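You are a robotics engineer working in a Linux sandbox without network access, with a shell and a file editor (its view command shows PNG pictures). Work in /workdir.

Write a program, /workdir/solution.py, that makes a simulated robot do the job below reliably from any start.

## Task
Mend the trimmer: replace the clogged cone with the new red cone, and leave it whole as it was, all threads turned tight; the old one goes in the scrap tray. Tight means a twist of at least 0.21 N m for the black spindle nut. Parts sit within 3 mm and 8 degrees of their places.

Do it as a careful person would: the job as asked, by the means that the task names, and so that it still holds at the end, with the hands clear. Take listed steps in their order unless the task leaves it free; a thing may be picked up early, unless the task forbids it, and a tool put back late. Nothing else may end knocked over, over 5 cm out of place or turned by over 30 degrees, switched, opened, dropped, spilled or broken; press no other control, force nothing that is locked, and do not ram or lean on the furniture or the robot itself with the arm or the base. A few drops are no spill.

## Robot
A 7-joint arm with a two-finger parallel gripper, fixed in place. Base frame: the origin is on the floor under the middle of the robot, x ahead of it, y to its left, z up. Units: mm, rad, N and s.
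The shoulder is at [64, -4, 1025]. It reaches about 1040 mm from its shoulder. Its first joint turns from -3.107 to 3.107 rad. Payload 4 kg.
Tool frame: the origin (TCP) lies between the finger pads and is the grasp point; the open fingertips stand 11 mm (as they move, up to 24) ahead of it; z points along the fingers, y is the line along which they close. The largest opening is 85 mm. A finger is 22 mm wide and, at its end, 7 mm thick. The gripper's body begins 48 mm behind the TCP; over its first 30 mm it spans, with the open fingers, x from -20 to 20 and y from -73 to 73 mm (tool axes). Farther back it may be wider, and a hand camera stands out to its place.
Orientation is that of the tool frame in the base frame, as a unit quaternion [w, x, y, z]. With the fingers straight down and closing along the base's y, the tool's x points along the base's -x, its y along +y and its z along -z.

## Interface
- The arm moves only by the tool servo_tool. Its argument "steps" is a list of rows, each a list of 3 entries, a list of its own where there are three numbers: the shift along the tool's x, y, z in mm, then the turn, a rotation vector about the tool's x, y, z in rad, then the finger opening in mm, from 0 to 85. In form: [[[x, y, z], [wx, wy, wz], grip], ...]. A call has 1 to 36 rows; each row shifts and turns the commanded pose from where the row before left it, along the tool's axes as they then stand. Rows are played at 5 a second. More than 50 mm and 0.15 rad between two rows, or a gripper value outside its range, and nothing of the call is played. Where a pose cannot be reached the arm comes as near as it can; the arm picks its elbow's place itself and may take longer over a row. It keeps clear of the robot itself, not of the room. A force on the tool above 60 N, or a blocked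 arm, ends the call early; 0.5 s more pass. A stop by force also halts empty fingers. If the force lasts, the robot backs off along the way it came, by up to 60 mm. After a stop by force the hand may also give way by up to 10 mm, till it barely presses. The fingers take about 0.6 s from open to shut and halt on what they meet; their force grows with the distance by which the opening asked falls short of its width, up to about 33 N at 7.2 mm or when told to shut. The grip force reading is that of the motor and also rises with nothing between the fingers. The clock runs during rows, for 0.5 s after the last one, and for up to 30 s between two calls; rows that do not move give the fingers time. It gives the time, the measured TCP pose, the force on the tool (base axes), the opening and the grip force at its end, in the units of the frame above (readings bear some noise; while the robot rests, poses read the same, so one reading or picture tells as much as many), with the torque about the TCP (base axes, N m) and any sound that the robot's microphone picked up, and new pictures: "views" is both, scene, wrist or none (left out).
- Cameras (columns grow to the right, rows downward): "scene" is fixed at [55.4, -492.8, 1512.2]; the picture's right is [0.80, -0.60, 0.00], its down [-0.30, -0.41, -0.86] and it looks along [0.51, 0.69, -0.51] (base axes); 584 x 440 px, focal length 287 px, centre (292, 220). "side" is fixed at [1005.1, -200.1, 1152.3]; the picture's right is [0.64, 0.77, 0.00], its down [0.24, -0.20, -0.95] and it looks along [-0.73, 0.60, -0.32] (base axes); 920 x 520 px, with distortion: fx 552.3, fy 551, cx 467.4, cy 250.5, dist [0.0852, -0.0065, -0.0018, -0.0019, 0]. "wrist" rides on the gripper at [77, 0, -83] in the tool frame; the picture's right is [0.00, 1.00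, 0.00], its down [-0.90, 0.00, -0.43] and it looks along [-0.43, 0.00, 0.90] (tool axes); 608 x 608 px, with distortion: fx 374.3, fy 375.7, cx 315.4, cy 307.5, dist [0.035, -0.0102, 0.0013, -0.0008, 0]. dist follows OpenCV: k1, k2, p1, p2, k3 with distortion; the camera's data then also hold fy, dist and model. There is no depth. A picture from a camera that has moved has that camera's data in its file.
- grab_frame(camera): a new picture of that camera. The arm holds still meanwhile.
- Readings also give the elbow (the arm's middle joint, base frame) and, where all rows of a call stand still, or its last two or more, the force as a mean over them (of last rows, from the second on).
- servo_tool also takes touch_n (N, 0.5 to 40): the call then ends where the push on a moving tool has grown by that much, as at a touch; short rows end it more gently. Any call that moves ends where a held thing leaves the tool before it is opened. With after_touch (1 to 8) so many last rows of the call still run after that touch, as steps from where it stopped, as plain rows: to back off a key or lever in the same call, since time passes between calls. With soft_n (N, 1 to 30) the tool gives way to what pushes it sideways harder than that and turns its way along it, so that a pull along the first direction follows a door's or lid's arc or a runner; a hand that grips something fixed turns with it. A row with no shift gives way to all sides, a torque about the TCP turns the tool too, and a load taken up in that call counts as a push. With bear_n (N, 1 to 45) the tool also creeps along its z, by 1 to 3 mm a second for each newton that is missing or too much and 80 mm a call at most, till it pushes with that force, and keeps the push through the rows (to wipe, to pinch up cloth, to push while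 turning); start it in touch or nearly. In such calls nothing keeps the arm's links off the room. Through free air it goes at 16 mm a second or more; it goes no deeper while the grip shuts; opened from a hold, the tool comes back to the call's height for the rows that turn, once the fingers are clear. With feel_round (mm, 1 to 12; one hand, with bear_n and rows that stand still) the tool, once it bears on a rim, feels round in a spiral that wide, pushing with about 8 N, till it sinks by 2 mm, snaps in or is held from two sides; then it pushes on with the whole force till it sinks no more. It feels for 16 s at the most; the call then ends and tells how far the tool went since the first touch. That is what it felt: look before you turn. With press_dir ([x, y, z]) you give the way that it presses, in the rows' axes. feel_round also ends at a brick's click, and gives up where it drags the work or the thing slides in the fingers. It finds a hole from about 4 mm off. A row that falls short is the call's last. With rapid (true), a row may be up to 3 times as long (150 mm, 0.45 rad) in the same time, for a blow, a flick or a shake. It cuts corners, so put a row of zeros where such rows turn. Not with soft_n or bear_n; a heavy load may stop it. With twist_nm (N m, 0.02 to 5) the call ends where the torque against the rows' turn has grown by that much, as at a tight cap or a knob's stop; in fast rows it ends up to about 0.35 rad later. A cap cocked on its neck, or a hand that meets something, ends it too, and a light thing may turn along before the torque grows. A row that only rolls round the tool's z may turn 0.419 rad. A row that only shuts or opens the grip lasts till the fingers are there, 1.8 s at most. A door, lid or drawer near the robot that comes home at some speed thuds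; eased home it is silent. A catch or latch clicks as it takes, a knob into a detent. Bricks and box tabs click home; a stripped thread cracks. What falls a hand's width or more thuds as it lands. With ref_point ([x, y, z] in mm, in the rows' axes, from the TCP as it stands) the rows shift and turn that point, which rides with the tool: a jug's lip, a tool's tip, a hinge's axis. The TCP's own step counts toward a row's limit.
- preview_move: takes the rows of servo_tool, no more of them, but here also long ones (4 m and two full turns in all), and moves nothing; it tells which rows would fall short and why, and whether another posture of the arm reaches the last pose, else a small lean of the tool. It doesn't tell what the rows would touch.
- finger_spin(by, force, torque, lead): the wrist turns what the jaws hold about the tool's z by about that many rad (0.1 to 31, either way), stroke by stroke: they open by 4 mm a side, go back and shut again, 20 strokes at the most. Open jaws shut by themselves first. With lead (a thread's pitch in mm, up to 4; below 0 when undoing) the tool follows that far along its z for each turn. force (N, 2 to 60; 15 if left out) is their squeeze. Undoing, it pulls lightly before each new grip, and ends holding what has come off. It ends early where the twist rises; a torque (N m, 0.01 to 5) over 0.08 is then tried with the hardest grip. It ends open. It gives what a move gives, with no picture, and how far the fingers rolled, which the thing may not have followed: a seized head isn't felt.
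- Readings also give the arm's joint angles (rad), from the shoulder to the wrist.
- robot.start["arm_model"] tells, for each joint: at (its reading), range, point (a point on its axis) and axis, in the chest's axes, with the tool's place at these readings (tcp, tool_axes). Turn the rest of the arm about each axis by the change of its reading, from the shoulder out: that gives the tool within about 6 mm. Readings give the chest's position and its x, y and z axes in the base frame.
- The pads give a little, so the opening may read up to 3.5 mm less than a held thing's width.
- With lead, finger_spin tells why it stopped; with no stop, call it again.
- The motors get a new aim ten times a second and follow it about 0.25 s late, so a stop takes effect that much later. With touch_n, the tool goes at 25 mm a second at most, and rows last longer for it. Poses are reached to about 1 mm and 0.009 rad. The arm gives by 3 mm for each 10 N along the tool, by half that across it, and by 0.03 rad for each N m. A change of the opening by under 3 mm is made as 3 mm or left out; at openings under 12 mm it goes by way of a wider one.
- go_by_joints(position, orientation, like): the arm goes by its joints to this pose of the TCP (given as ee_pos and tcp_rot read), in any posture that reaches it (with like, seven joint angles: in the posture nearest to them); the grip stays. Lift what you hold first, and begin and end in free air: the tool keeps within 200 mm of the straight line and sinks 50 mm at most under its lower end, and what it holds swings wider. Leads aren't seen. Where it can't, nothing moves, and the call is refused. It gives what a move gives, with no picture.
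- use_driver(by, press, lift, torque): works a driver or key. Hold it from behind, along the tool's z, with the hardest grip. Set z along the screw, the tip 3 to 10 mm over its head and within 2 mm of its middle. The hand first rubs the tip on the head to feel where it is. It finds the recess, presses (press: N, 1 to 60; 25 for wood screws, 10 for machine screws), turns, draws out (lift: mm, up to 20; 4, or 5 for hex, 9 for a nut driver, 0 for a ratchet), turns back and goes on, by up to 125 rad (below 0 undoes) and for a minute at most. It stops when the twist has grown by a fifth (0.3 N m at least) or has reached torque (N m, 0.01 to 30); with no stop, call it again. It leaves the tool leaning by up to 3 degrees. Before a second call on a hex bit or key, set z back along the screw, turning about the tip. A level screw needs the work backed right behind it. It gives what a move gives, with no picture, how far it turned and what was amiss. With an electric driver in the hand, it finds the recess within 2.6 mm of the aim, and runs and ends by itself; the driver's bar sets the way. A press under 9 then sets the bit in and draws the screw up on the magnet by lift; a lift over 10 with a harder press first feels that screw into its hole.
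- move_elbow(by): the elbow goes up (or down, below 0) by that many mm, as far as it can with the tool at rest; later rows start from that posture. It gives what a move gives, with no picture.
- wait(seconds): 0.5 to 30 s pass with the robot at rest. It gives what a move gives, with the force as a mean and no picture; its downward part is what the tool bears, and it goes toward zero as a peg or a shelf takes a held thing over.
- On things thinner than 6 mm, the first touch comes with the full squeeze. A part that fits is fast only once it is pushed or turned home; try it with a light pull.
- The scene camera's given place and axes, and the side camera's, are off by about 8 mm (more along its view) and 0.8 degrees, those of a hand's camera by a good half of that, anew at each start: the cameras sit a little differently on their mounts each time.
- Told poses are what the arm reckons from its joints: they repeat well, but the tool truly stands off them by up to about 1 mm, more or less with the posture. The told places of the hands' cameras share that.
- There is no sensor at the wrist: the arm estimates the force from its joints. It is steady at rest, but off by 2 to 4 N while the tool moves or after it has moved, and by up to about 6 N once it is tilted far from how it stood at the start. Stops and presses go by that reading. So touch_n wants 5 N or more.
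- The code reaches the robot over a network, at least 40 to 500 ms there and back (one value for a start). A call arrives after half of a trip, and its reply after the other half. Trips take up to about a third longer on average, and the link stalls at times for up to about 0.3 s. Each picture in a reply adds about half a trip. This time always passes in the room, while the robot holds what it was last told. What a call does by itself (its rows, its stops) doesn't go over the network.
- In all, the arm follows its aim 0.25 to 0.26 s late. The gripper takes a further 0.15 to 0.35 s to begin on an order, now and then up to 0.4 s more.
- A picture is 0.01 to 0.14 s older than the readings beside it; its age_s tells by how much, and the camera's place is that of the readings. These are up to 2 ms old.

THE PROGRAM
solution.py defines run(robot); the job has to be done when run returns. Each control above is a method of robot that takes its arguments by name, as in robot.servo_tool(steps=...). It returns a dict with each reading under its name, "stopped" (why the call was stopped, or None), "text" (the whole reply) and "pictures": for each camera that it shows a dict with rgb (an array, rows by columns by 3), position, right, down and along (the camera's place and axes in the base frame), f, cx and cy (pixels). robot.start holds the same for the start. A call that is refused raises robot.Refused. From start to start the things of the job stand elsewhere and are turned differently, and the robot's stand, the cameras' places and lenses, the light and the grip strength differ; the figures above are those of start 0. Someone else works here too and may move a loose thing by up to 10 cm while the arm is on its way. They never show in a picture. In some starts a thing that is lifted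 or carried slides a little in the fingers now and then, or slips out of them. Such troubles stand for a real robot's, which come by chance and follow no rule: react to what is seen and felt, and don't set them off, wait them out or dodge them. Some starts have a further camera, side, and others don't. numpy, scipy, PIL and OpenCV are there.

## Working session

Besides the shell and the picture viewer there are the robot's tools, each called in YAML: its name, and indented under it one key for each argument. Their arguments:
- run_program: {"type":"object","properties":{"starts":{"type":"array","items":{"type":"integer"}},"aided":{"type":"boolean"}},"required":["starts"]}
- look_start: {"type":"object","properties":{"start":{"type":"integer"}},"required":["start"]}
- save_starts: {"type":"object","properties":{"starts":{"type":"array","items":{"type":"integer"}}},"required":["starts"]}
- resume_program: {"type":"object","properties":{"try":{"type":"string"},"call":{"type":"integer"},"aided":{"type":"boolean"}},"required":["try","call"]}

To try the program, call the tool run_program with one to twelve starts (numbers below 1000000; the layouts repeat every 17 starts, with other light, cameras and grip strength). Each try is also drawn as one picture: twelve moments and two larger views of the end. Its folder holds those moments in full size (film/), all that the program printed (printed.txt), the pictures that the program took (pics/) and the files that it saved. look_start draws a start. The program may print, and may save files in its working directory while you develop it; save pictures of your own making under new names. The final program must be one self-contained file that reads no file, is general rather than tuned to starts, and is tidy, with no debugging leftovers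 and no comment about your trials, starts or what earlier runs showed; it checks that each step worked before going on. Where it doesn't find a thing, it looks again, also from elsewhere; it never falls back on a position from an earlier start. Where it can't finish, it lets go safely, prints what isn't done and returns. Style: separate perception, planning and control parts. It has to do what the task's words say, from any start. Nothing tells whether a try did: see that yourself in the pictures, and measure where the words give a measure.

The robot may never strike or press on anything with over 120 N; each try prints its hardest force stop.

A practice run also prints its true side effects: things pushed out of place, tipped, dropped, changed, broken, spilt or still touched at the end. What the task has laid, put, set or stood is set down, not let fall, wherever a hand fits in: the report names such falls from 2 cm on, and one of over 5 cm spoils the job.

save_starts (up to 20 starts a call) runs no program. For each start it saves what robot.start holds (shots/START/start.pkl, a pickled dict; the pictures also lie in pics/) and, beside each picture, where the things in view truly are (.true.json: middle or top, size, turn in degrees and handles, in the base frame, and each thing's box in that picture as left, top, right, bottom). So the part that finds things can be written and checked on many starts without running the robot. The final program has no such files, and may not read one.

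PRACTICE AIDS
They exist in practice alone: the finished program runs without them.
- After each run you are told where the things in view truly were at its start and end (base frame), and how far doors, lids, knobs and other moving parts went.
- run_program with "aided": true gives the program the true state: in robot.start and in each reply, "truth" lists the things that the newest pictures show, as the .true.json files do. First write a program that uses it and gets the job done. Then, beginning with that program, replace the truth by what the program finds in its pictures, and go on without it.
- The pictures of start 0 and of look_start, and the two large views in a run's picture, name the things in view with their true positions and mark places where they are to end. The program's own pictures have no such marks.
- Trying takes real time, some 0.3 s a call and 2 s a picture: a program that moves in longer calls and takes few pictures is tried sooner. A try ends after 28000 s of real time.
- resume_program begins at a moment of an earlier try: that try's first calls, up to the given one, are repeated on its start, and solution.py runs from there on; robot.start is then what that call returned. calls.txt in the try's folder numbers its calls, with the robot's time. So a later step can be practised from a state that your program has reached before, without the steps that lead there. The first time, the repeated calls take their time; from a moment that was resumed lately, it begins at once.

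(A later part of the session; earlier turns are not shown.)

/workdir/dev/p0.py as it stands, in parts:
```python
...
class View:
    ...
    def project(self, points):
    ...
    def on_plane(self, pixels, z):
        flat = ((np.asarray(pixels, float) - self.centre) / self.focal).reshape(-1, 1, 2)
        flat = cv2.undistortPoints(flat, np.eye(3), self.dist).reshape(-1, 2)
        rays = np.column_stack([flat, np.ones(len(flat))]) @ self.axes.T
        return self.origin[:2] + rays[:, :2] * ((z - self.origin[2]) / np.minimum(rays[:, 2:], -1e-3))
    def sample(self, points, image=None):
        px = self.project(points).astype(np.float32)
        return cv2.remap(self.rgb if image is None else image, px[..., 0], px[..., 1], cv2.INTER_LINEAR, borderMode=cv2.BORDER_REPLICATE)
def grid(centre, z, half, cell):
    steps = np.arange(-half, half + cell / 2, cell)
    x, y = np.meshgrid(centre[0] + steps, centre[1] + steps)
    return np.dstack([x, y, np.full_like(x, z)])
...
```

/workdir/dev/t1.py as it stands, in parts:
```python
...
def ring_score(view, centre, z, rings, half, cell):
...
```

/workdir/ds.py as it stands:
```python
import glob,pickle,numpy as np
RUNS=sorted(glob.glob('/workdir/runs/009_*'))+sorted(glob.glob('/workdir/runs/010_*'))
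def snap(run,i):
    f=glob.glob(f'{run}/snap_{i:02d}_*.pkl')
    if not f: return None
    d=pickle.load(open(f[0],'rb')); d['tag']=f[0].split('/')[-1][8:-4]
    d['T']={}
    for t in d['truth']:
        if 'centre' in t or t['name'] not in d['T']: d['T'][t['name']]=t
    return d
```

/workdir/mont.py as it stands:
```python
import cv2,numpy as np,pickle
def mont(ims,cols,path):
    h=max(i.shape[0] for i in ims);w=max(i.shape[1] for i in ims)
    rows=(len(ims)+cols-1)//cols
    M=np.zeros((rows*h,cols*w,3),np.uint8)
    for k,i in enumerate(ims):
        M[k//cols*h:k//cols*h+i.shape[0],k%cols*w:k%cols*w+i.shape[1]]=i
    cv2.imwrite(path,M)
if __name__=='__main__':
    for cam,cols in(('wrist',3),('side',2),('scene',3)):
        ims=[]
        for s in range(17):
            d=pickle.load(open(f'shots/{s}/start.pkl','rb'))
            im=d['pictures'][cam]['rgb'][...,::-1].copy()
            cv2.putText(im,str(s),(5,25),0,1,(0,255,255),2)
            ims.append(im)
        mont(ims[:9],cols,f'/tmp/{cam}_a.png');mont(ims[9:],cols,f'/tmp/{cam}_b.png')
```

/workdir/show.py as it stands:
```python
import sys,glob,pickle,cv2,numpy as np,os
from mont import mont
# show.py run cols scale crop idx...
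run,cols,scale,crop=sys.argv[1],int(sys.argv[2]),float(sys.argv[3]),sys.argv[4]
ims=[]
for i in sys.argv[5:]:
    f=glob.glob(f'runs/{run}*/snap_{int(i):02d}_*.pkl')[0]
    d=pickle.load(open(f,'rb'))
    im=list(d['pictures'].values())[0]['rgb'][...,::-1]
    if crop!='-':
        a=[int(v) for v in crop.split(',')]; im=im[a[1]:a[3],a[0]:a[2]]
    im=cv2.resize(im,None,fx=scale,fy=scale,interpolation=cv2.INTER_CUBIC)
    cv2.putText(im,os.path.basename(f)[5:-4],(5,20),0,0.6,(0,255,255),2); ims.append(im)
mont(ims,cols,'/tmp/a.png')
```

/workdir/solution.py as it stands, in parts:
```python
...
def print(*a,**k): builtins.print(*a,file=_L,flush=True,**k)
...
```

```bash
cd /workdir; grep -n -A8 "LOOK 21" runs/010_start22/log.txt | cut -c1-260; grep -n -A14 "LOOK 29" runs/010_start26/log.txt | cut -c1-230; python - <<'EOF'
import pickle
d=pickle.load(open('shots/0/start.pkl','rb'))
print(d['arm_model'])
EOF
```

```text
58:   LOOK 21 grip spindle [441.0, 442.0, 748.0] t0; steel [350.0, 449.0, 744.0] t0; clogged [505.0, 293.0, 842.0] t0; red [397.0, 354.0, 758.0] t0; tray [629.0, 149.0, 752.0]
59-go       t269.2 [505.0, 294.0, 931.8] F[0.4, -0.2, -0.5] w14.4/2.4 q7 1.319 elb 1354.1 
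60-   LOOK 22 held spindle [441.0, 442.0, 748.0] t0; steel [350.0, 449.0, 744.0] t0; clogged [505.0, 294.0, 842.0] t0; red [397.0, 354.0, 758.0] t0; tray [629.0, 149.0, 752.0]
61-go       t269.8 [505.0, 293.7, 931.0] F[0.6, -0.7, 0.3] w0.0/26.9 q7 1.311 elb 1352.8 stopped in row 1: the held thing left the tool; the commanded pose is now the measured one
62-   LOOK 23 held spindle [441.0, 442.0, 748.0] t0; steel [350.0, 449.0, 744.0] t0; clogged [505.0, 294.0, 842.0] t0; red [397.0, 354.0, 758.0] t0; tray [629.0, 149.0, 752.0]
63-LOST clogged cone
64-   LOOK 24 lost spindle [441.0, 442.0, 748.0] t0; steel [350.0, 449.0, 744.0] t0; clogged [505.0, 294.0, 842.0] t0; red [397.0, 354.0, 758.0] t0; tray [629.0, 149.0, 752.0]
65-jaw      t271.6 [505.0, 293.8, 931.1] F[0.5, -0.4, 0.3] w84.8/0.1 q7 1.311 elb 1353.9 
66-go       t272.7 [504.7, 294.4, 1000.9] F[0.4, 1.4, -0.9] w84.8/0.1 q7 1.342 elb 1368.0 
78:   LOOK 29 find_red spindle [665.0, 221.0, 748.0] t0; clogged [650.0, -190.0, 762.0] t0; red [683.0, 118.0, 758.0] t0; tray [650.0, -190.0, 752.0]
79-jaw      t301.1 [683.4, 117.9, 830.1] F[1.0, -0.5, 0.4] w48.3/0.1 q7 1.107 elb 1259.1 
80-go       t301.9 [683.8, 118.1, 811.4] F[0.8, 0.0, 0.4] w48.3/0.0 q7 1.103 elb 1252.1 
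81-   LOOK 30 find_red spindle [665.0, 221.0, 748.0] t0; clogged [650.0, -190.0, 762.0] t0; red [740.0, 126.0, 758.0] t0; tray [650.0, -190.0, 752.0]
82-MOVED LATE
83-go       t303.2 [740.4, 126.7, 811.1] F[1.1, -1.4, -1.1] w48.3/0.0 q7 1.154 elb 1187.1 
84-go       t304.6 [743.0, 125.9, 786.1] F[1.9, 0.3, 10.2] w51.4/1.9 q7 1.145 elb 1182.9 
85-   LOOK 31 pre spindle [665.0, 221.0, 748.0] t0; clogged [650.0, -190.0, 762.0] t0; red [744.0, 133.0, 758.0] t0; tray [650.0, -190.0, 752.0]
86-jaw      t306.7 [741.1, 126.4, 781.1] F[-0.1, -0.1, 5.7] w39.5/23.7 q7 1.148 elb 1176.9 
87-   LOOK 32 grip spindle [665.0, 221.0, 748.0] t0; clogged [650.0, -190.0, 762.0] t0; red [740.0, 135.0, 760.0] t7; tray [650.0, -190.0, 752.0]
88-go       t308.1 [739.8, 126.0, 846.6] F[1.1, 0.5, 0.6] w0.0/29.4 q7 1.162 elb 1198.8 stopped in row 3: the held thing left the tool; the commanded pose is now the measured one
89-   LOOK 33 held spindle [665.0, 221.0, 748.0] t0; clogged [650.0, -190.0, 762.0] t0; red [744.0, 134.0, 758.0] t0; tray [650.0, -190.0, 752.0]
90-go       t310.0 [664.8, 0.0, 931.8] F[1.6, 1.1, -0.3] w0.0/29.2 q7 1.435 elb 1314.0 
91-go       t310.8 [664.7, -0.0, 923.9] F[0.7, 1.8, 0.2] w0.0/29.6 q7 1.431 elb 1311.9 
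92-   LOOK 34 held spindle [665.0, 221.0, 748.0] t0; clogged [650.0, -190.0, 762.0] t0; red [744.0, 134.0, 758.0] t0; tray [650.0, -190.0, 752.0]
{'at': [0.83427, 0.04782, -0.0103, 1.46293, 0.00052, 1.63101, 2.29668], 'range': [[-3.05433, 3.05433], [-2.19911, 2.19911], [-3.05433, 3.05433], [0.03491, 2.53073], [-3.05433, 3.05433], [-2.04204, 2.04204], [-3.05433, 3.05433]], 'point': [[60.0, 0.0, -128.4], [64.0, -3.6, 0.0], [75.5, -0.5, 210.1], [77.4, 11.2, 420.3], [210.8, 171.0, 432.8], [280.9, 250.2, 439.2], [280.8, 250.3, 271.7]], 'axis': [[0.0, 0.0, 1.0], [-0.7409, 0.6717, 0.0], [-0.0321, -0.0354, -0.9989], [-0.7477, 0.664, 0.0005], [-0.6629, -0.7463, -0.06], [-0.7477, 0.6641, 0.0], [0.0002, 0.0001, 1.0]], 'slides': [False, False, False, False, False, False, False], 'tcp': [280.7, 250.3, 129.7], 'tool_axes': [[-1.0, 0.0004, 0.0002], [0.0004, 1.0, -0.0001], [-0.0002, -0.0001, -1.0]]}
```

```bash
cd /workdir; cat > dev/t2.py <<'EOF'
import sys; sys.path[:0]=['/workdir','/workdir/dev']
from ds import *; from p0 import *; from mont import mont
NUT='black spindle nut'
ims=[]
for run in ('runs/010_start18','runs/009_start11','runs/010_start26'):
    for i,z,half in ((2,821,80),(3,885,22),(5,885,22),(6,885,22)):
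        s=snap(run,i); N=np.array(s['T'][NUT]['centre'][:2]); v=View(s['pictures']['wrist'])
        im=v.sample(grid(N,z,half,half/200))[::-1]
        ims.append((255*(im/255)**.6).astype('u1')[...,::-1])
mont(ims,4,'/tmp/a.png')
EOF
python dev/t2.py; cp /tmp/a.png /tmp/b.png; python show.py 010_start26 4 0.7 - 29 30 31 32
```

```text
(no output)
```

View /tmp/b.png

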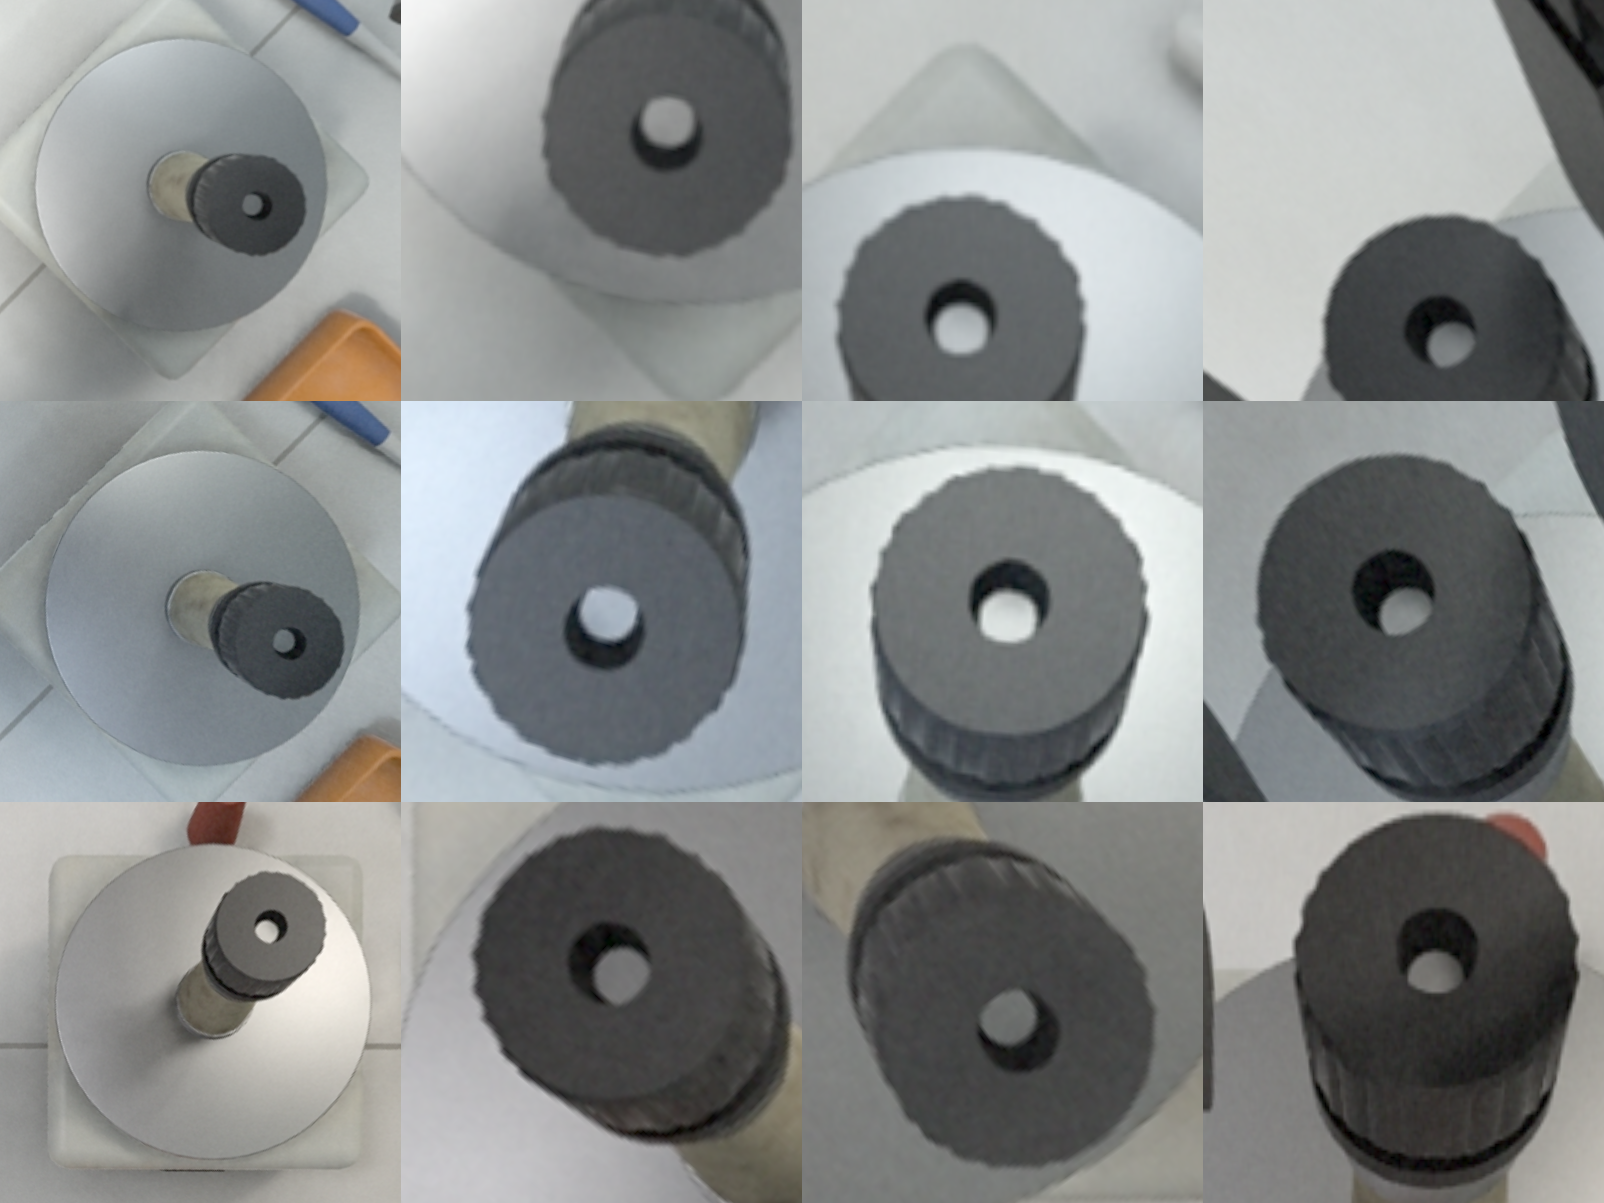

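View /tmp/a.png

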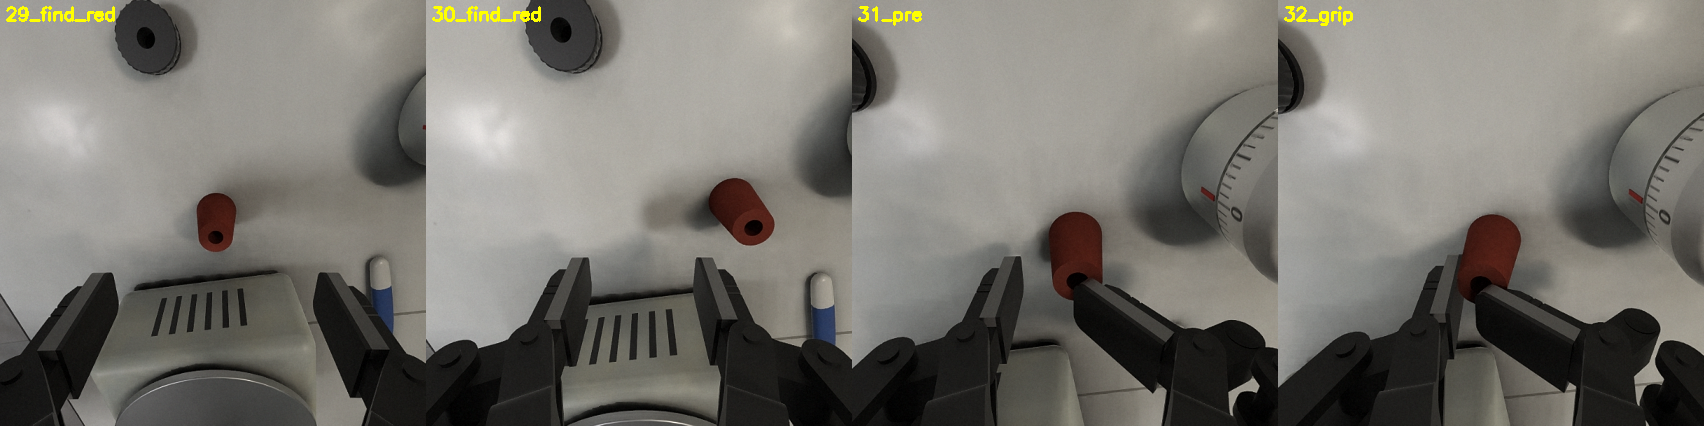

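```bash
cd /workdir; cat > dev/t3.py <<'EOF'
import sys; sys.path[:0]=['/workdir','/workdir/dev']
from ds import *; from p0 import *; from t1 import ring_score
import re
NUT='black spindle nut'
def rim(view, centre, z, radius, reach, far, n=72):
    angles = np.arange(n) * 2 * np.pi / n
    out = np.column_stack([np.cos(angles), np.sin(angles)])
    if far:
        away=np.asarray(centre)+radius*out-view.origin[:2]
        out=out[(away*out).sum(1)>-0.02*(view.origin[2]-z)]
    px=(view.origin[2]-z)/374
    radii = radius + np.linspace(-reach, reach,41)*px
    xy = np.asarray(centre)[:2] + out[:, None] * radii[None, :, None]
    pts = np.dstack([xy, np.full(xy.shape[:2], z)])
    prof = view.sample(pts)
    slope = np.linalg.norm(gaussian_filter1d(prof, 0.7*20/reach, axis=1, order=1), axis=2)
    best = slope.argmax(1)
    keep = (best > 1) & (best < len(radii) - 2)
    return view.project(pts[np.arange(len(out)), best])[keep]
FE=((821,62,1),(885,14.7,1),(885,4.2,0))
for run in RUNS:
    S=[snap(run,i) for i in (0,1,2,3,4,5,6)]; N=np.array(S[0]['T'][NUT]['centre'][:2])
    obs=[];sc=[]
    for j,s in enumerate(S):
        v=View(s['pictures']['wrist'])
        cp,_=ring_score(v,N,821,[62],15,1.2); cn,_=ring_score(v,N,885,[14.7,4.2],20,.4 if j>1 else .6)
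        for k,(z,r,far) in enumerate(FE):
            if j==6 and k==0: continue
            obs.append((s['pictures']['wrist'],k,rim(v,cn if k else cp,z,r,3,far)))
    def res(p,obs):
        out=[]
        for pic,k,px in obs:
            z=(p[8],885,885)[k]
            v=View(pic,np.r_[p[:3]/100,p[3:6]]); q=v.on_plane(px,z)
            out.append((np.linalg.norm(q-p[6:8],axis=1)-p[9+k])*374/(v.origin[2]-z))
        return np.r_[np.concatenate(out),p[:3]/.5*.5,p[3:6]/4*.5]
    f=least_squares(res,np.r_[np.zeros(6),N,821,62,14.7,4.2],args=(obs,),loss='soft_l1',f_scale=.3)
    L=open(run+('/log.txt' if '010' in run else '/printed.txt')).read()
    np.save(f'/tmp/mount_{run.split("start")[-1]}.npy',f.x)
    i=0;per=[]
    for pic,k,px in obs: per.append(np.median(abs(f.fun[i:i+len(px)]))); i+=len(px)
    print(run[-7:],np.round(f.x[:6],2),np.round(f.x[6:8]-N,2),np.round(f.x[8:],2),'med',np.round(np.median(abs(f.fun)),2),'feels',len(re.findall('^feel',L,re.M)))
    if run[-2:] in('18','29'): print(np.round(per,2))
EOF
python dev/t3.py
```

```text
_start0 [ 0.64  0.3   0.18  1.32  3.03 -4.44] [ 1.36 -0.75] [815.19  64.67  14.55   4.24] med 0.65 feels 1
start10 [ 0.25 -0.9   0.6  -1.54  0.34  1.87] [-1.34 -0.91] [820.57  61.19  14.32   4.22] med 0.46 feels 1
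start11 [-0.15  1.08  0.01 -1.54 -1.5   4.21] [ 0.73 -1.53] [819.89  61.75  14.45   4.31] med 0.49 feels 1
_start2 [-1.24 -0.44 -0.63 -0.67 -2.68 -6.23] [ 1.25 -0.47] [814.83  65.24  14.59   4.27] med 0.64 feels 2
_start6 [ 0.34  0.27  0.15 -0.82  0.01  6.63] [1.71 0.37] [818.97  61.56  14.29   4.19] med 0.44 feels 2
_start7 [ 0.08 -0.42  0.96  2.28  1.61 -1.02] [ 1.21 -0.79] [816.32  63.71  14.49   4.29] med 0.54 feels 1
start18 [-0.82 -1.17  0.21 -3.25  8.2  -4.35] [ 0.35 -2.37] [812.24  66.46  14.6    4.26] med 0.58 feels 2
[2.81 0.87 0.74 1.17 0.44 0.14 1.62 0.32 0.37 3.14 0.41 0.18 0.79 0.61
 0.19 3.04 0.34 0.24 1.67 1.04]
start20 [ 0.67 -0.88  0.56  2.88 -3.57  5.62] [1.26 0.29] [819.15  61.65  14.25   4.26] med 0.58 feels 2
start21 [ 0.2  -0.24  1.19  0.34 -3.19  3.6 ] [-0.1  -0.56] [819.78  61.55  14.39   4.3 ] med 0.35 feels 1
start22 [-0.2   0.63 -0.49 -3.55 -1.27  3.16] [0.41 0.99] [820.34  61.29  14.36   4.24] med 0.45 feels 0
start25 [ 0.21  0.36  0.03 -1.96 -2.11  1.37] [-0.06  0.96] [819.98  61.59  14.46   4.25] med 0.38 feels 3
start26 [ 0.    0.57  0.29  1.25 -2.39  5.46] [1.76 0.61] [819.71  61.34  14.28   4.26] med 0.42 feels 0
start29 [-1.    0.41  0.24 -4.82  2.61 -8.88] [ 1.32 -0.47] [812.36  67.04  14.89   4.29] med 0.81 feels 3
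[2.51 0.65 1.25 1.64 0.9  0.29 0.87 0.21 0.98 1.58 0.83 0.29 1.48 1.49
 0.83 2.14 0.57 0.18 4.02 0.27]
start30 [-1.58  0.49  0.64  1.84  0.26 -4.61] [ 0.38 -0.8 ] [815.08  65.3   14.73   4.33] med 0.55 feels 2
start31 [-0.17  0.22 -1.12  0.62  0.77  6.03] [-0.61 -0.98] [820.04  61.67  14.43   4.22] med 0.42 feels 0
start32 [ 0.69  0.06  0.26  5.54 -2.41  2.16] [-0.65 -1.49] [819.81  61.6   14.42   4.27] med 0.39 feels 2
start33 [ 0.08  0.01  0.66 -2.81 -2.99  4.16] [ 0.92 -0.52] [819.74  61.37  14.33   4.22] med 0.41 feels 0
```

```bash
cd /workdir; python - <<'EOF'
from ds import *
from scipy.spatial.transform import Rotation
for r in RUNS:
    s=snap(r,2); p=s['pictures']['wrist']; w,x,y,z=s['tcp_rot']; R=Rotation.from_quat([x,y,z,w]).as_matrix()
    print(r[-7:],p['rgb'].shape,{k:v for k,v in p.items() if k in('f','fy','cx','cy','dist','model','age_s')},np.round(R.T@(np.array(p['position'])-s['ee_pos']),1),np.round(R.T@p['along'],2))
print(p.keys())
import pickle
for s in range(17):
    d=pickle.load(open(f'shots/{s}/start.pkl','rb'))
    print(s,[(c,p['rgb'].shape[:2],p['f'],p.get('model'),p.get('dist')) for c,p in d['pictures'].items() if c!='wrist'])
EOF
```

```text
_start0 (608, 608, 3) {'f': 374.3, 'cx': 315.4, 'cy': 307.5, 'fy': 375.7, 'dist': array([ 0.035 , -0.0102,  0.0013, -0.0008,  0.    ]), 'model': 'radial', 'age_s': 0.029} [ 75.8  -0.6 -83.6] [-0.43  0.    0.9 ]
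start10 (608, 608, 3) {'f': 374.3, 'cx': 315.4, 'cy': 307.5, 'fy': 375.7, 'dist': array([ 0.035 , -0.0102,  0.0013, -0.0008,  0.    ]), 'model': 'radial', 'age_s': 0.039} [ 78.2   0.4 -83.2] [-0.43  0.    0.9 ]
start11 (608, 608, 3) {'f': 374.3, 'cx': 315.4, 'cy': 307.5, 'fy': 375.7, 'dist': array([ 0.035 , -0.0102,  0.0013, -0.0008,  0.    ]), 'model': 'radial', 'age_s': 0.082} [ 75.2  -1.3 -83.8] [-0.43  0.    0.9 ]
_start2 (608, 608, 3) {'f': 374.3, 'cx': 315.4, 'cy': 307.5, 'fy': 375.7, 'dist': array([ 0.035 , -0.0102,  0.0013, -0.0008,  0.    ]), 'model': 'radial', 'age_s': 0.095} [ 76.1  -1.  -83.4] [-0.43 -0.    0.9 ]
_start6 (608, 608, 3) {'f': 374.3, 'cx': 315.4, 'cy': 307.5, 'fy': 375.7, 'dist': array([ 0.035 , -0.0102,  0.0013, -0.0008,  0.    ]), 'model': 'radial', 'age_s': 0.028} [ 75.7  -0.9 -83.3] [-0.43 -0.    0.9 ]
_start7 (608, 608, 3) {'f': 374.3, 'cx': 315.4, 'cy': 307.5, 'fy': 375.7, 'dist': array([ 0.035 , -0.0102,  0.0013, -0.0008,  0.    ]), 'model': 'radial', 'age_s': 0.03} [ 78.1  -0.6 -83.6] [-0.43  0.    0.9 ]
start18 (608, 608, 3) {'f': 374.3, 'cx': 315.4, 'cy': 307.5, 'fy': 375.7, 'dist': array([ 0.035 , -0.0102,  0.0013, -0.0008,  0.    ]), 'model': 'radial', 'age_s': 0.023} [ 78.4  -1.2 -81.7] [-0.43 -0.    0.9 ]
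start20 (608, 608, 3) {'f': 374.3, 'cx': 315.4, 'cy': 307.5, 'fy': 375.7, 'dist': array([ 0.035 , -0.0102,  0.0013, -0.0008,  0.    ]), 'model': 'radial', 'age_s': 0.036} [ 76.    0.8 -83.8] [-0.43 -0.    0.9 ]
start21 (608, 608, 3) {'f': 374.3, 'cx': 315.4, 'cy': 307.5, 'fy': 375.7, 'dist': array([ 0.035 , -0.0102,  0.0013, -0.0008,  0.    ]), 'model': 'radial', 'age_s': 0.027} [ 76.8  -1.1 -83.5] [-0.43  0.    0.9 ]
start22 (608, 608, 3) {'f': 374.3, 'cx': 315.4, 'cy': 307.5, 'fy': 375.7, 'dist': array([ 0.035 , -0.0102,  0.0013, -0.0008,  0.    ]), 'model': 'radial', 'age_s': 0.118} [ 77.2   1.3 -83.5] [-0.43  0.    0.9 ]
start25 (608, 608, 3) {'f': 374.3, 'cx': 315.4, 'cy': 307.5, 'fy': 375.7, 'dist': array([ 0.035 , -0.0102,  0.0013, -0.0008,  0.    ]), 'model': 'radial', 'age_s': 0.045} [ 76.5   1.2 -83.3] [-0.43 -0.    0.9 ]
start26 (608, 608, 3) {'f': 374.3, 'cx': 315.4, 'cy': 307.5, 'fy': 375.7, 'dist': array([ 0.035 , -0.0102,  0.0013, -0.0008,  0.    ]), 'model': 'radial', 'age_s': 0.087} [ 75.4  -0.7 -83.1] [-0.43 -0.    0.9 ]
start29 (608, 608, 3) {'f': 374.3, 'cx': 315.4, 'cy': 307.5, 'fy': 375.7, 'dist': array([ 0.035 , -0.0102,  0.0013, -0.0008,  0.    ]), 'model': 'radial', 'age_s': 0.031} [ 74.7  -0.5 -83.6] [-0.43  0.    0.9 ]
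start30 (608, 608, 3) {'f': 374.3, 'cx': 315.4, 'cy': 307.5, 'fy': 375.7, 'dist': array([ 0.035 , -0.0102,  0.0013, -0.0008,  0.    ]), 'model': 'radial', 'age_s': 0.084} [ 75.4  -0.3 -83.3] [-0.43 -0.    0.9 ]
start31 (608, 608, 3) {'f': 374.3, 'cx': 315.4, 'cy': 307.5, 'fy': 375.7, 'dist': array([ 0.035 , -0.0102,  0.0013, -0.0008,  0.    ]), 'model': 'radial', 'age_s': 0.075} [ 77.2  -2.1 -83.1] [-0.43  0.    0.9 ]
start32 (608, 608, 3) {'f': 374.3, 'cx': 315.4, 'cy': 307.5, 'fy': 375.7, 'dist': array([ 0.035 , -0.0102,  0.0013, -0.0008,  0.    ]), 'model': 'radial', 'age_s': 0.045} [ 77.3  -1.9 -82.5] [-0.43 -0.    0.9 ]
start33 (608, 608, 3) {'f': 374.3, 'cx': 315.4, 'cy': 307.5, 'fy': 375.7, 'dist': array([ 0.035 , -0.0102,  0.0013, -0.0008,  0.    ]), 'model': 'radial', 'age_s': 0.031} [ 75.5  -0.7 -82.5] [-0.43 -0.    0.9 ]
dict_keys(['position', 'right', 'down', 'along', 'f', 'cx', 'cy', 'fy', 'dist', 'model', 'age_s', 'rgb'])
0 [('scene', (440, 584), 287.4, None, None), ('side', (520, 920), 552.3, 'radial', array([ 0.0852, -0.0065, -0.0018, -0.0019,  0.    ]))]
1 [('scene', (440, 584), 244.0, None, None), ('side', (520, 920), 712.4, 'radial', array([ 0.0852, -0.0065, -0.0018, -0.0019,  0.    ]))]
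2 [('scene', (440, 584), 230.7, None, None), ('side', (520, 920), 712.4, 'radial', array([ 0.0852, -0.0065, -0.0018, -0.0019,  0.    ]))]
3 [('scene', (440, 584), 294.7, None, None), ('side', (520, 920), 712.4, 'radial', array([ 0.0852, -0.0065, -0.0018, -0.0019,  0.    ]))]
4 [('scene', (440, 584), 264.2, None, None), ('side', (520, 920), 700.9, 'radial', array([ 0.0852, -0.0065, -0.0018, -0.0019,  0.    ]))]
5 [('scene', (440, 584), 274.8, None, None), ('side', (520, 920), 690.0, 'radial', array([ 0.0852, -0.0065, -0.0018, -0.0019,  0.    ]))]
6 [('scene', (440, 584), 271.4, None, None), ('side', (520, 920), 571.7, 'radial', array([ 0.0852, -0.0065, -0.0018, -0.0019,  0.    ]))]
7 [('scene', (440, 584), 229.8, None, None), ('side', (520, 920), 681.1, 'radial', array([ 0.0852, -0.0065, -0.0018, -0.0019,  0.    ]))]
8 [('scene', (440, 584), 281.9, None, None), ('side', (520, 920), 549.7, 'radial', array([ 0.0852, -0.0065, -0.0018, -0.0019,  0.    ]))]
9 [('scene', (440, 584), 286.0, None, None), ('side', (520, 920), 712.4, 'radial', array([ 0.0852, -0.0065, -0.0018, -0.0019,  0.    ]))]
10 [('scene', (440, 584), 241.9, None, None), ('side', (520, 920), 712.4, 'radial', array([ 0.0852, -0.0065, -0.0018, -0.0019,  0.    ]))]
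11 [('scene', (440, 584), 275.0, None, None), ('side', (520, 920), 665.0, 'radial', array([ 0.0852, -0.0065, -0.0018, -0.0019,  0.    ]))]
12 [('scene', (440, 584), 256.2, None, None), ('side', (520, 920), 694.0, 'radial', array([ 0.0852, -0.0065, -0.0018, -0.0019,  0.    ]))]
13 [('scene', (440, 584), 296.4, None, None), ('side', (520, 920), 712.4, 'radial', array([ 0.0852, -0.0065, -0.0018, -0.0019,  0.    ]))]
14 [('scene', (440, 584), 301.6, None, None), ('side', (520, 920), 712.4, 'radial', array([ 0.0852, -0.0065, -0.0018, -0.0019,  0.    ]))]
15 [('scene', (440, 584), 244.9, None, None), ('side', (520, 920), 712.4, 'radial', array([ 0.0852, -0.0065, -0.0018, -0.0019,  0.    ]))]
16 [('scene', (440, 584), 222.2, None, None), ('side', (520, 920), 563.4, 'radial', array([ 0.0852, -0.0065, -0.0018, -0.0019,  0.    ]))]
```

```bash
cd /workdir; cat > dev/t3.py <<'EOF'
import sys; sys.path[:0]=['/workdir','/workdir/dev']
from ds import *; from p0 import *; from t1 import ring_score
import re
NUT='black spindle nut'
def rim(view, centre, z, radius, reach, far, n=72):
    angles = np.arange(n) * 2 * np.pi / n
    out = np.column_stack([np.cos(angles), np.sin(angles)])
    if far:
        away=np.asarray(centre)+radius*out-view.origin[:2]
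        out=out[(away*out).sum(1)>-0.02*(view.origin[2]-z)]
    px=(view.origin[2]-z)/374
    radii = radius + np.linspace(-reach, reach,41)*px
    xy = np.asarray(centre)[:2] + out[:, None] * radii[None, :, None]
    pts = np.dstack([xy, np.full(xy.shape[:2], z)])
    prof = view.sample(pts)
    slope = np.linalg.norm(gaussian_filter1d(prof, 0.7*20/reach, axis=1, order=1), axis=2)
    best = slope.argmax(1)
    keep = (best > 1) & (best < len(radii) - 2)
    return view.project(pts[np.arange(len(out)), best])[keep]
for run in RUNS:
    S=[snap(run,i) for i in (0,1,2,3,4,5,6)]; N=np.array(S[0]['T'][NUT]['centre'][:2])
    pics=[s['pictures']['wrist'] for s in S]
    seen=[View(p).project([*ring_score(View(p),N,885,[14.4,4.25],25,.5)[0],885]) for p in pics]
    def res0(p):
        return np.r_[np.concatenate([View(pic,np.r_[p[:3]/100,p[3:6]]).project([*p[6:8],885])-q for pic,q in zip(pics,seen)]),p[:3],p[3:6]/8]
    f=least_squares(res0,np.r_[np.zeros(6),N],loss='soft_l1'); f0=f
    p=np.r_[f.x,820,61.5,14.4,4.25]
    def res(p,obs):
        out=[]
        for pic,k,px in obs:
            z=(p[8],885,885)[k]
            v=View(pic,np.r_[p[:3]/100,p[3:6]]); q=v.on_plane(px,z)
            out.append((np.linalg.norm(q-p[6:8],axis=1)-p[9+k])*374/(v.origin[2]-z))
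        return np.r_[np.concatenate(out),p[:3]/.5*.5,p[3:6]/4*.5]
    for reach in (6,3,2.5):
        obs=[]
        for j,pic in enumerate(pics):
            v=View(pic,np.r_[p[:3]/100,p[3:6]])
            for k in range(3):
                if j==6 and k==0: continue
                obs.append((pic,k,rim(v,p[6:8],(p[8],885,885)[k],p[9+k],reach,k<2)))
        f=least_squares(res,p,args=(obs,),loss='soft_l1',f_scale=.3); p=f.x
    np.save(f'/tmp/mount_{run.split("start")[-1]}.npy',f.x)
    i=0;per=[]
    for pic,k,px in obs: per.append(np.median(abs(f.fun[i:i+len(px)]))); i+=len(px)
    print(run[-7:],np.round(f.x[:6],2),np.round(f.x[6:8]-N,2),np.round(f.x[8:],2),'med',np.round(np.median(abs(f.fun)),2),'| pt',np.round(f0.x[6:8]-f.x[6:8],2),np.round(abs(f0.fun[:14]).max(),1))
    if run[-2:] in('18','29'): print(np.round(per,2), np.round(f0.fun[:14],1))
EOF
python dev/t3.py
```

```text
_start0 [ 0.84  0.24 -0.07  1.41  3.31 -4.87] [ 1.33 -0.84] [820.78  61.23  14.45   4.13] med 0.44 | pt [-0.08  0.11] 1.0
start10 [ 0.35 -0.81  0.65 -1.7   0.51  2.  ] [-1.37 -0.87] [820.39  60.99  14.3    4.24] med 0.37 | pt [0.14 0.02] 1.1
start11 [-0.21  1.1   0.08 -1.53 -1.55  4.43] [ 0.76 -1.54] [820.42  61.68  14.49   4.32] med 0.45 | pt [-0.11  0.13] 1.2
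_start2 [-1.2  -0.4  -0.76 -0.76 -2.81 -6.88] [ 1.24 -0.53] [820.64  61.56  14.41   4.23] med 0.5 | pt [-0.04  0.08] 1.0
_start6 [ 0.28  0.27  0.1  -0.84 -0.05  6.89] [1.67 0.4 ] [819.98  61.44  14.36   4.24] med 0.37 | pt [0.08 0.1 ] 0.9
_start7 [ 0.12 -0.49  1.05  2.39  1.65 -1.05] [ 1.19 -0.74] [820.11  61.4   14.43   4.28] med 0.41 | pt [0.   0.15] 1.1
start18 [-0.69 -1.05  0.31 -3.41  9.52 -7.6 ] [ 0.39 -2.36] [822.75  61.25  15.44   2.91] med 0.5 | pt [0.1  0.11] 0.5
[0.55 0.49 0.27 0.45 0.73 0.34 0.36 0.84 0.27 0.78 0.81 0.39 0.51 0.84
 0.34 0.84 1.04 0.21 1.81 0.75] [-0.1  0.2 -0.   0.1  0.1 -0.1  0.2  0.1 -0.5 -0.  -0.2 -0.4  0.3  0.2]
start20 [ 0.55 -0.88  0.68  2.94 -3.68  6.01] [1.25 0.22] [819.98  61.83  14.49   4.32] med 0.47 | pt [-0.01  0.09] 1.5
start21 [ 0.23 -0.24  1.18  0.34 -3.12  3.78] [-0.11 -0.56] [819.89  61.49  14.39   4.3 ] med 0.34 | pt [-0.09 -0.13] 0.2
start22 [-0.24  0.64 -0.4  -3.55 -1.28  3.31] [0.42 0.99] [820.59  61.16  14.35   4.26] med 0.4 | pt [0.07 0.01] 0.7
start25 [ 0.17  0.38  0.07 -2.03 -2.19  1.53] [-0.06  0.96] [820.33  61.44  14.43   4.29] med 0.36 | pt [ 0.01 -0.08] 0.7
start26 [-0.04  0.62  0.21  1.18 -2.42  5.53] [1.75 0.63] [820.08  61.34  14.35   4.28] med 0.38 | pt [ 0.05 -0.03] 0.5
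start29 [ 0.29  0.61 -0.35 -5.12  5.92 -8.7 ] [ 1.42 -0.36] [821.79  60.69  15.05   2.85] med 0.59 | pt [ 0.02 -0.1 ] 1.2
[0.55 0.23 0.11 1.09 1.51 1.32 0.91 1.07 0.19 0.66 0.94 0.44 0.56 0.51
 0.73 0.69 0.75 0.5  1.48 0.63] [-0.2 -0.6 -0.1  0.4 -0.2 -0.9  0.9  0.2  0.4  0.9  0.3  0.7 -1.2 -0.6]
start30 [-1.52  0.49  0.53  1.86  0.27 -4.89] [ 0.37 -0.83] [821.2   61.63  14.63   4.33] med 0.38 | pt [-0.07 -0.03] 1.0
start31 [ 0.08  0.28 -1.1   0.49  1.28  7.61] [-0.62 -1.04] [820.62  61.23  14.36   4.24] med 0.33 | pt [-0.08  0.09] 0.6
start32 [ 0.65  0.08  0.3   5.51 -2.45  2.3 ] [-0.64 -1.49] [820.24  61.47  14.43   4.29] med 0.37 | pt [0.13 0.11] 0.8
start33 [ 0.08  0.01  0.62 -2.84 -2.96  4.25] [ 0.91 -0.54] [820.27  61.31  14.36   4.24] med 0.36 | pt [-0.04  0.11] 0.6
```

```bash
cd /workdir; cat > dev/t4.py <<'EOF'
import sys; sys.path[:0]=['/workdir','/workdir/dev']
from ds import *; from p0 import *
def mount(run):
    p=np.load(f'/tmp/mount_{run.split("start")[-1]}.npy'); return np.r_[p[:3]/100,p[3:6]],p[6:8]
def bal(rgb):
    g=rgb.mean(2); m=(g>np.percentile(g,60))&(rgb.max(2)<250)
    w=np.median(rgb[m]/g[m,None],0); return rgb/w, np.median(g[m])
def wall(v,c,z0):
    a=np.arctan2(*(v.origin[:2]-c)[::-1])+np.linspace(-1,1,9); h=np.linspace(4,28,7)[:,None]; r=14-h/12
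    return np.dstack([c[0]+r*np.cos(a),c[1]+r*np.sin(a),z0+h+0*a])
def st(v,pts):
    im,w=bal(v.rgb); c=v.sample(pts,cv2.GaussianBlur(im.astype('f'),(0,0),1)).reshape(-1,3)
    return f"R{np.median(c[:,0]):4.0f} g{np.percentile(c[:,1]/c[:,0],[5,95]).round(2)} b{np.percentile(c[:,2]/c[:,0],[5,95]).round(2)}"
if __name__=='__main__':
  for run in RUNS:
    m,N=mount(run); o=run[-3:]
    s=snap(run,12); v=View(s['pictures']['wrist'],m); o+=' old '+st(v,wall(v,N,824))
    s=snap(run,29)
    if s and 'wrist' in s['pictures']: v=View(s['pictures']['wrist'],m); o+=' red '+st(v,wall(v,np.array(s['T']['red cone']['centre'][:2]),740))
    s=snap(run,0); v=View(s['pictures']['wrist'],m); t=s['T']['scrap tray']; o+=' tray '+st(v,grid(t.get('centre',t.get('top')),750,30,5))
    print(o)
EOF
python dev/t4.py; python - <<'EOF'
import pickle
for s in range(17):
    d=pickle.load(open(f'/workdir/shots/{s}/start.pkl','rb')); print(s,d['ee_pos'],d['joint angles'],d['elbow'])
EOF
```

```text
rt0 old R  90 g[0.93 0.96] b[0.74 0.84] red R  68 g[0.39 0.81] b[0.3  0.78] tray R 135 g[0.54 0.58] b[0.23 0.33]
t10 old R 103 g[0.93 0.97] b[0.77 0.84] red R  66 g[0.39 0.76] b[0.3  0.73] tray R 156 g[0.55 0.59] b[0.25 0.36]
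t11 old R 101 g[0.91 0.96] b[0.71 0.84] red R  58 g[0.37 0.9 ] b[0.28 0.86] tray R 146 g[0.53 0.58] b[0.24 0.34]
rt2 old R 103 g[0.92 0.97] b[0.76 0.83] red R  67 g[0.4  0.81] b[0.31 0.77] tray R 151 g[0.53 0.58] b[0.21 0.33]
rt6 old R 108 g[0.92 0.98] b[0.77 0.83] red R  71 g[0.41 0.62] b[0.32 0.57] tray R 153 g[0.54 0.59] b[0.26 0.36]
rt7 old R  87 g[0.92 0.96] b[0.77 0.81] red R  46 g[0.34 0.44] b[0.26 0.35] tray R 154 g[0.54 0.6 ] b[0.26 0.37]
t18 old R  74 g[0.94 0.99] b[0.77 0.91] red R  46 g[0.36 0.97] b[0.26 0.98] tray R 167 g[0.54 0.59] b[0.22 0.32]
t20 old R 100 g[0.93 0.95] b[0.76 0.81] red R  71 g[0.41 0.63] b[0.32 0.59] tray R 165 g[0.54 0.58] b[0.23 0.34]
t21 old R  83 g[0.93 0.96] b[0.77 0.81] red R  59 g[0.38 0.47] b[0.3 0.4] tray R 166 g[0.54 0.58] b[0.22 0.32]
t22 old R 121 g[0.94 0.96] b[0.75 0.83] tray R 181 g[0.54 0.6 ] b[0.23 0.35]
t25 old R 128 g[0.92 0.97] b[0.76 0.83] red R  88 g[0.42 0.66] b[0.33 0.6 ] tray R 194 g[0.55 0.59] b[0.24 0.34]
t26 old R  83 g[0.92 0.96] b[0.72 0.86] red R  60 g[0.38 0.56] b[0.27 0.5 ] tray R 124 g[0.54 0.59] b[0.25 0.36]
t29 old R  93 g[0.93 0.97] b[0.77 0.88] red R  69 g[0.39 0.99] b[0.3  0.99] tray R 154 g[0.54 0.58] b[0.22 0.34]
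t30 old R 117 g[0.92 0.97] b[0.72 0.85] red R  92 g[0.42 0.49] b[0.32 0.42] tray R 195 g[0.54 0.6 ] b[0.25 0.35]
t31 old R 114 g[0.93 0.96] b[0.77 0.83] red R  78 g[0.41 0.81] b[0.32 0.78] tray R 174 g[0.54 0.59] b[0.23 0.33]
t32 old R 105 g[0.93 0.96] b[0.74 0.84] red R  60 g[0.4  0.51] b[0.29 0.41] tray R 154 g[0.54 0.58] b[0.23 0.33]
t33 old R 106 g[0.93 0.96] b[0.76 0.82] red R  92 g[0.45 0.83] b[0.38 0.82] tray R 157 g[0.53 0.59] b[0.22 0.33]
0 [280.6, 250.5, 1154.3] [0.834, 0.047, -0.01, 1.463, 0.0, 1.632, 2.297] [77.0, 11.1, 1445.1]
1 [302.4, 337.5, 1066.6] [0.934, 0.255, -0.012, 1.494, 0.003, 1.391, 2.194] [127.0, 82.1, 1432.0]
2 [361.1, 106.7, 1151.1] [2.197, -0.454, 1.255, 1.538, 0.436, 1.738, 2.243] [173.0, -138.8, 1405.1]
3 [427.7, 169.1, 1091.2] [-0.124, 0.302, -0.763, 1.442, 0.209, 1.48, 2.506] [178.8, -21.9, 1427.9]
4 [264.5, 376.0, 1073.1] [1.038, 0.283, -0.042, 1.435, 0.012, 1.422, 2.059] [123.9, 98.0, 1428.9]
5 [429.5, 81.1, 1109.4] [-0.457, 0.246, -0.873, 1.463, 0.187, 1.52, 2.733] [143.9, -50.1, 1434.2]
6 [349.5, -298.9, 1156.0] [-0.641, 0.246, 0.232, 1.225, -0.058, 1.677, -2.281] [140.0, -67.0, 1433.1]
7 [459.8, -25.0, 1079.7] [0.888, 0.599, 1.656, 1.536, -0.599, 1.646, -2.407] [222.0, 181.1, 1369.1]
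8 [334.9, 171.7, 1124.9] [0.347, 0.03, -0.213, 1.576, 0.007, 1.536, 2.581] [72.1, -1.0, 1444.9]
9 [517.3, 167.0, 1094.3] [-0.038, 0.508, -0.71, 1.147, 0.325, 1.593, 2.543] [260.8, -14.9, 1393.8]
10 [447.9, -24.6, 1066.4] [-2.313, -0.621, -1.51, 1.552, -0.62, 1.621, -2.361] [219.8, 192.0, 1363.0]
11 [273.7, 369.8, 1074.4] [1.019, 0.279, -0.033, 1.436, 0.01, 1.424, 2.087] [124.9, 96.0, 1429.0]
12 [202.9, 316.2, 1115.7] [1.136, 0.08, -0.007, 1.55, 0.0, 1.511, 2.0] [79.0, 28.1, 1444.0]
13 [364.5, 280.4, 1106.2] [0.728, 0.241, -0.016, 1.388, 0.003, 1.513, 2.398] [138.0, 63.0, 1433.0]
14 [334.4, 290.1, 1124.9] [0.815, 0.202, 0.009, 1.377, -0.002, 1.562, 2.335] [122.1, 58.0, 1437.0]
15 [182.4, 328.5, 1096.8] [1.182, 0.093, -0.031, 1.597, 0.003, 1.452, 1.929] [79.9, 34.0, 1444.1]
16 [151.5, 344.5, 1154.1] [1.299, 0.101, -0.01, 1.407, 0.002, 1.634, 1.833] [77.3, 38.9, 1443.2]
```

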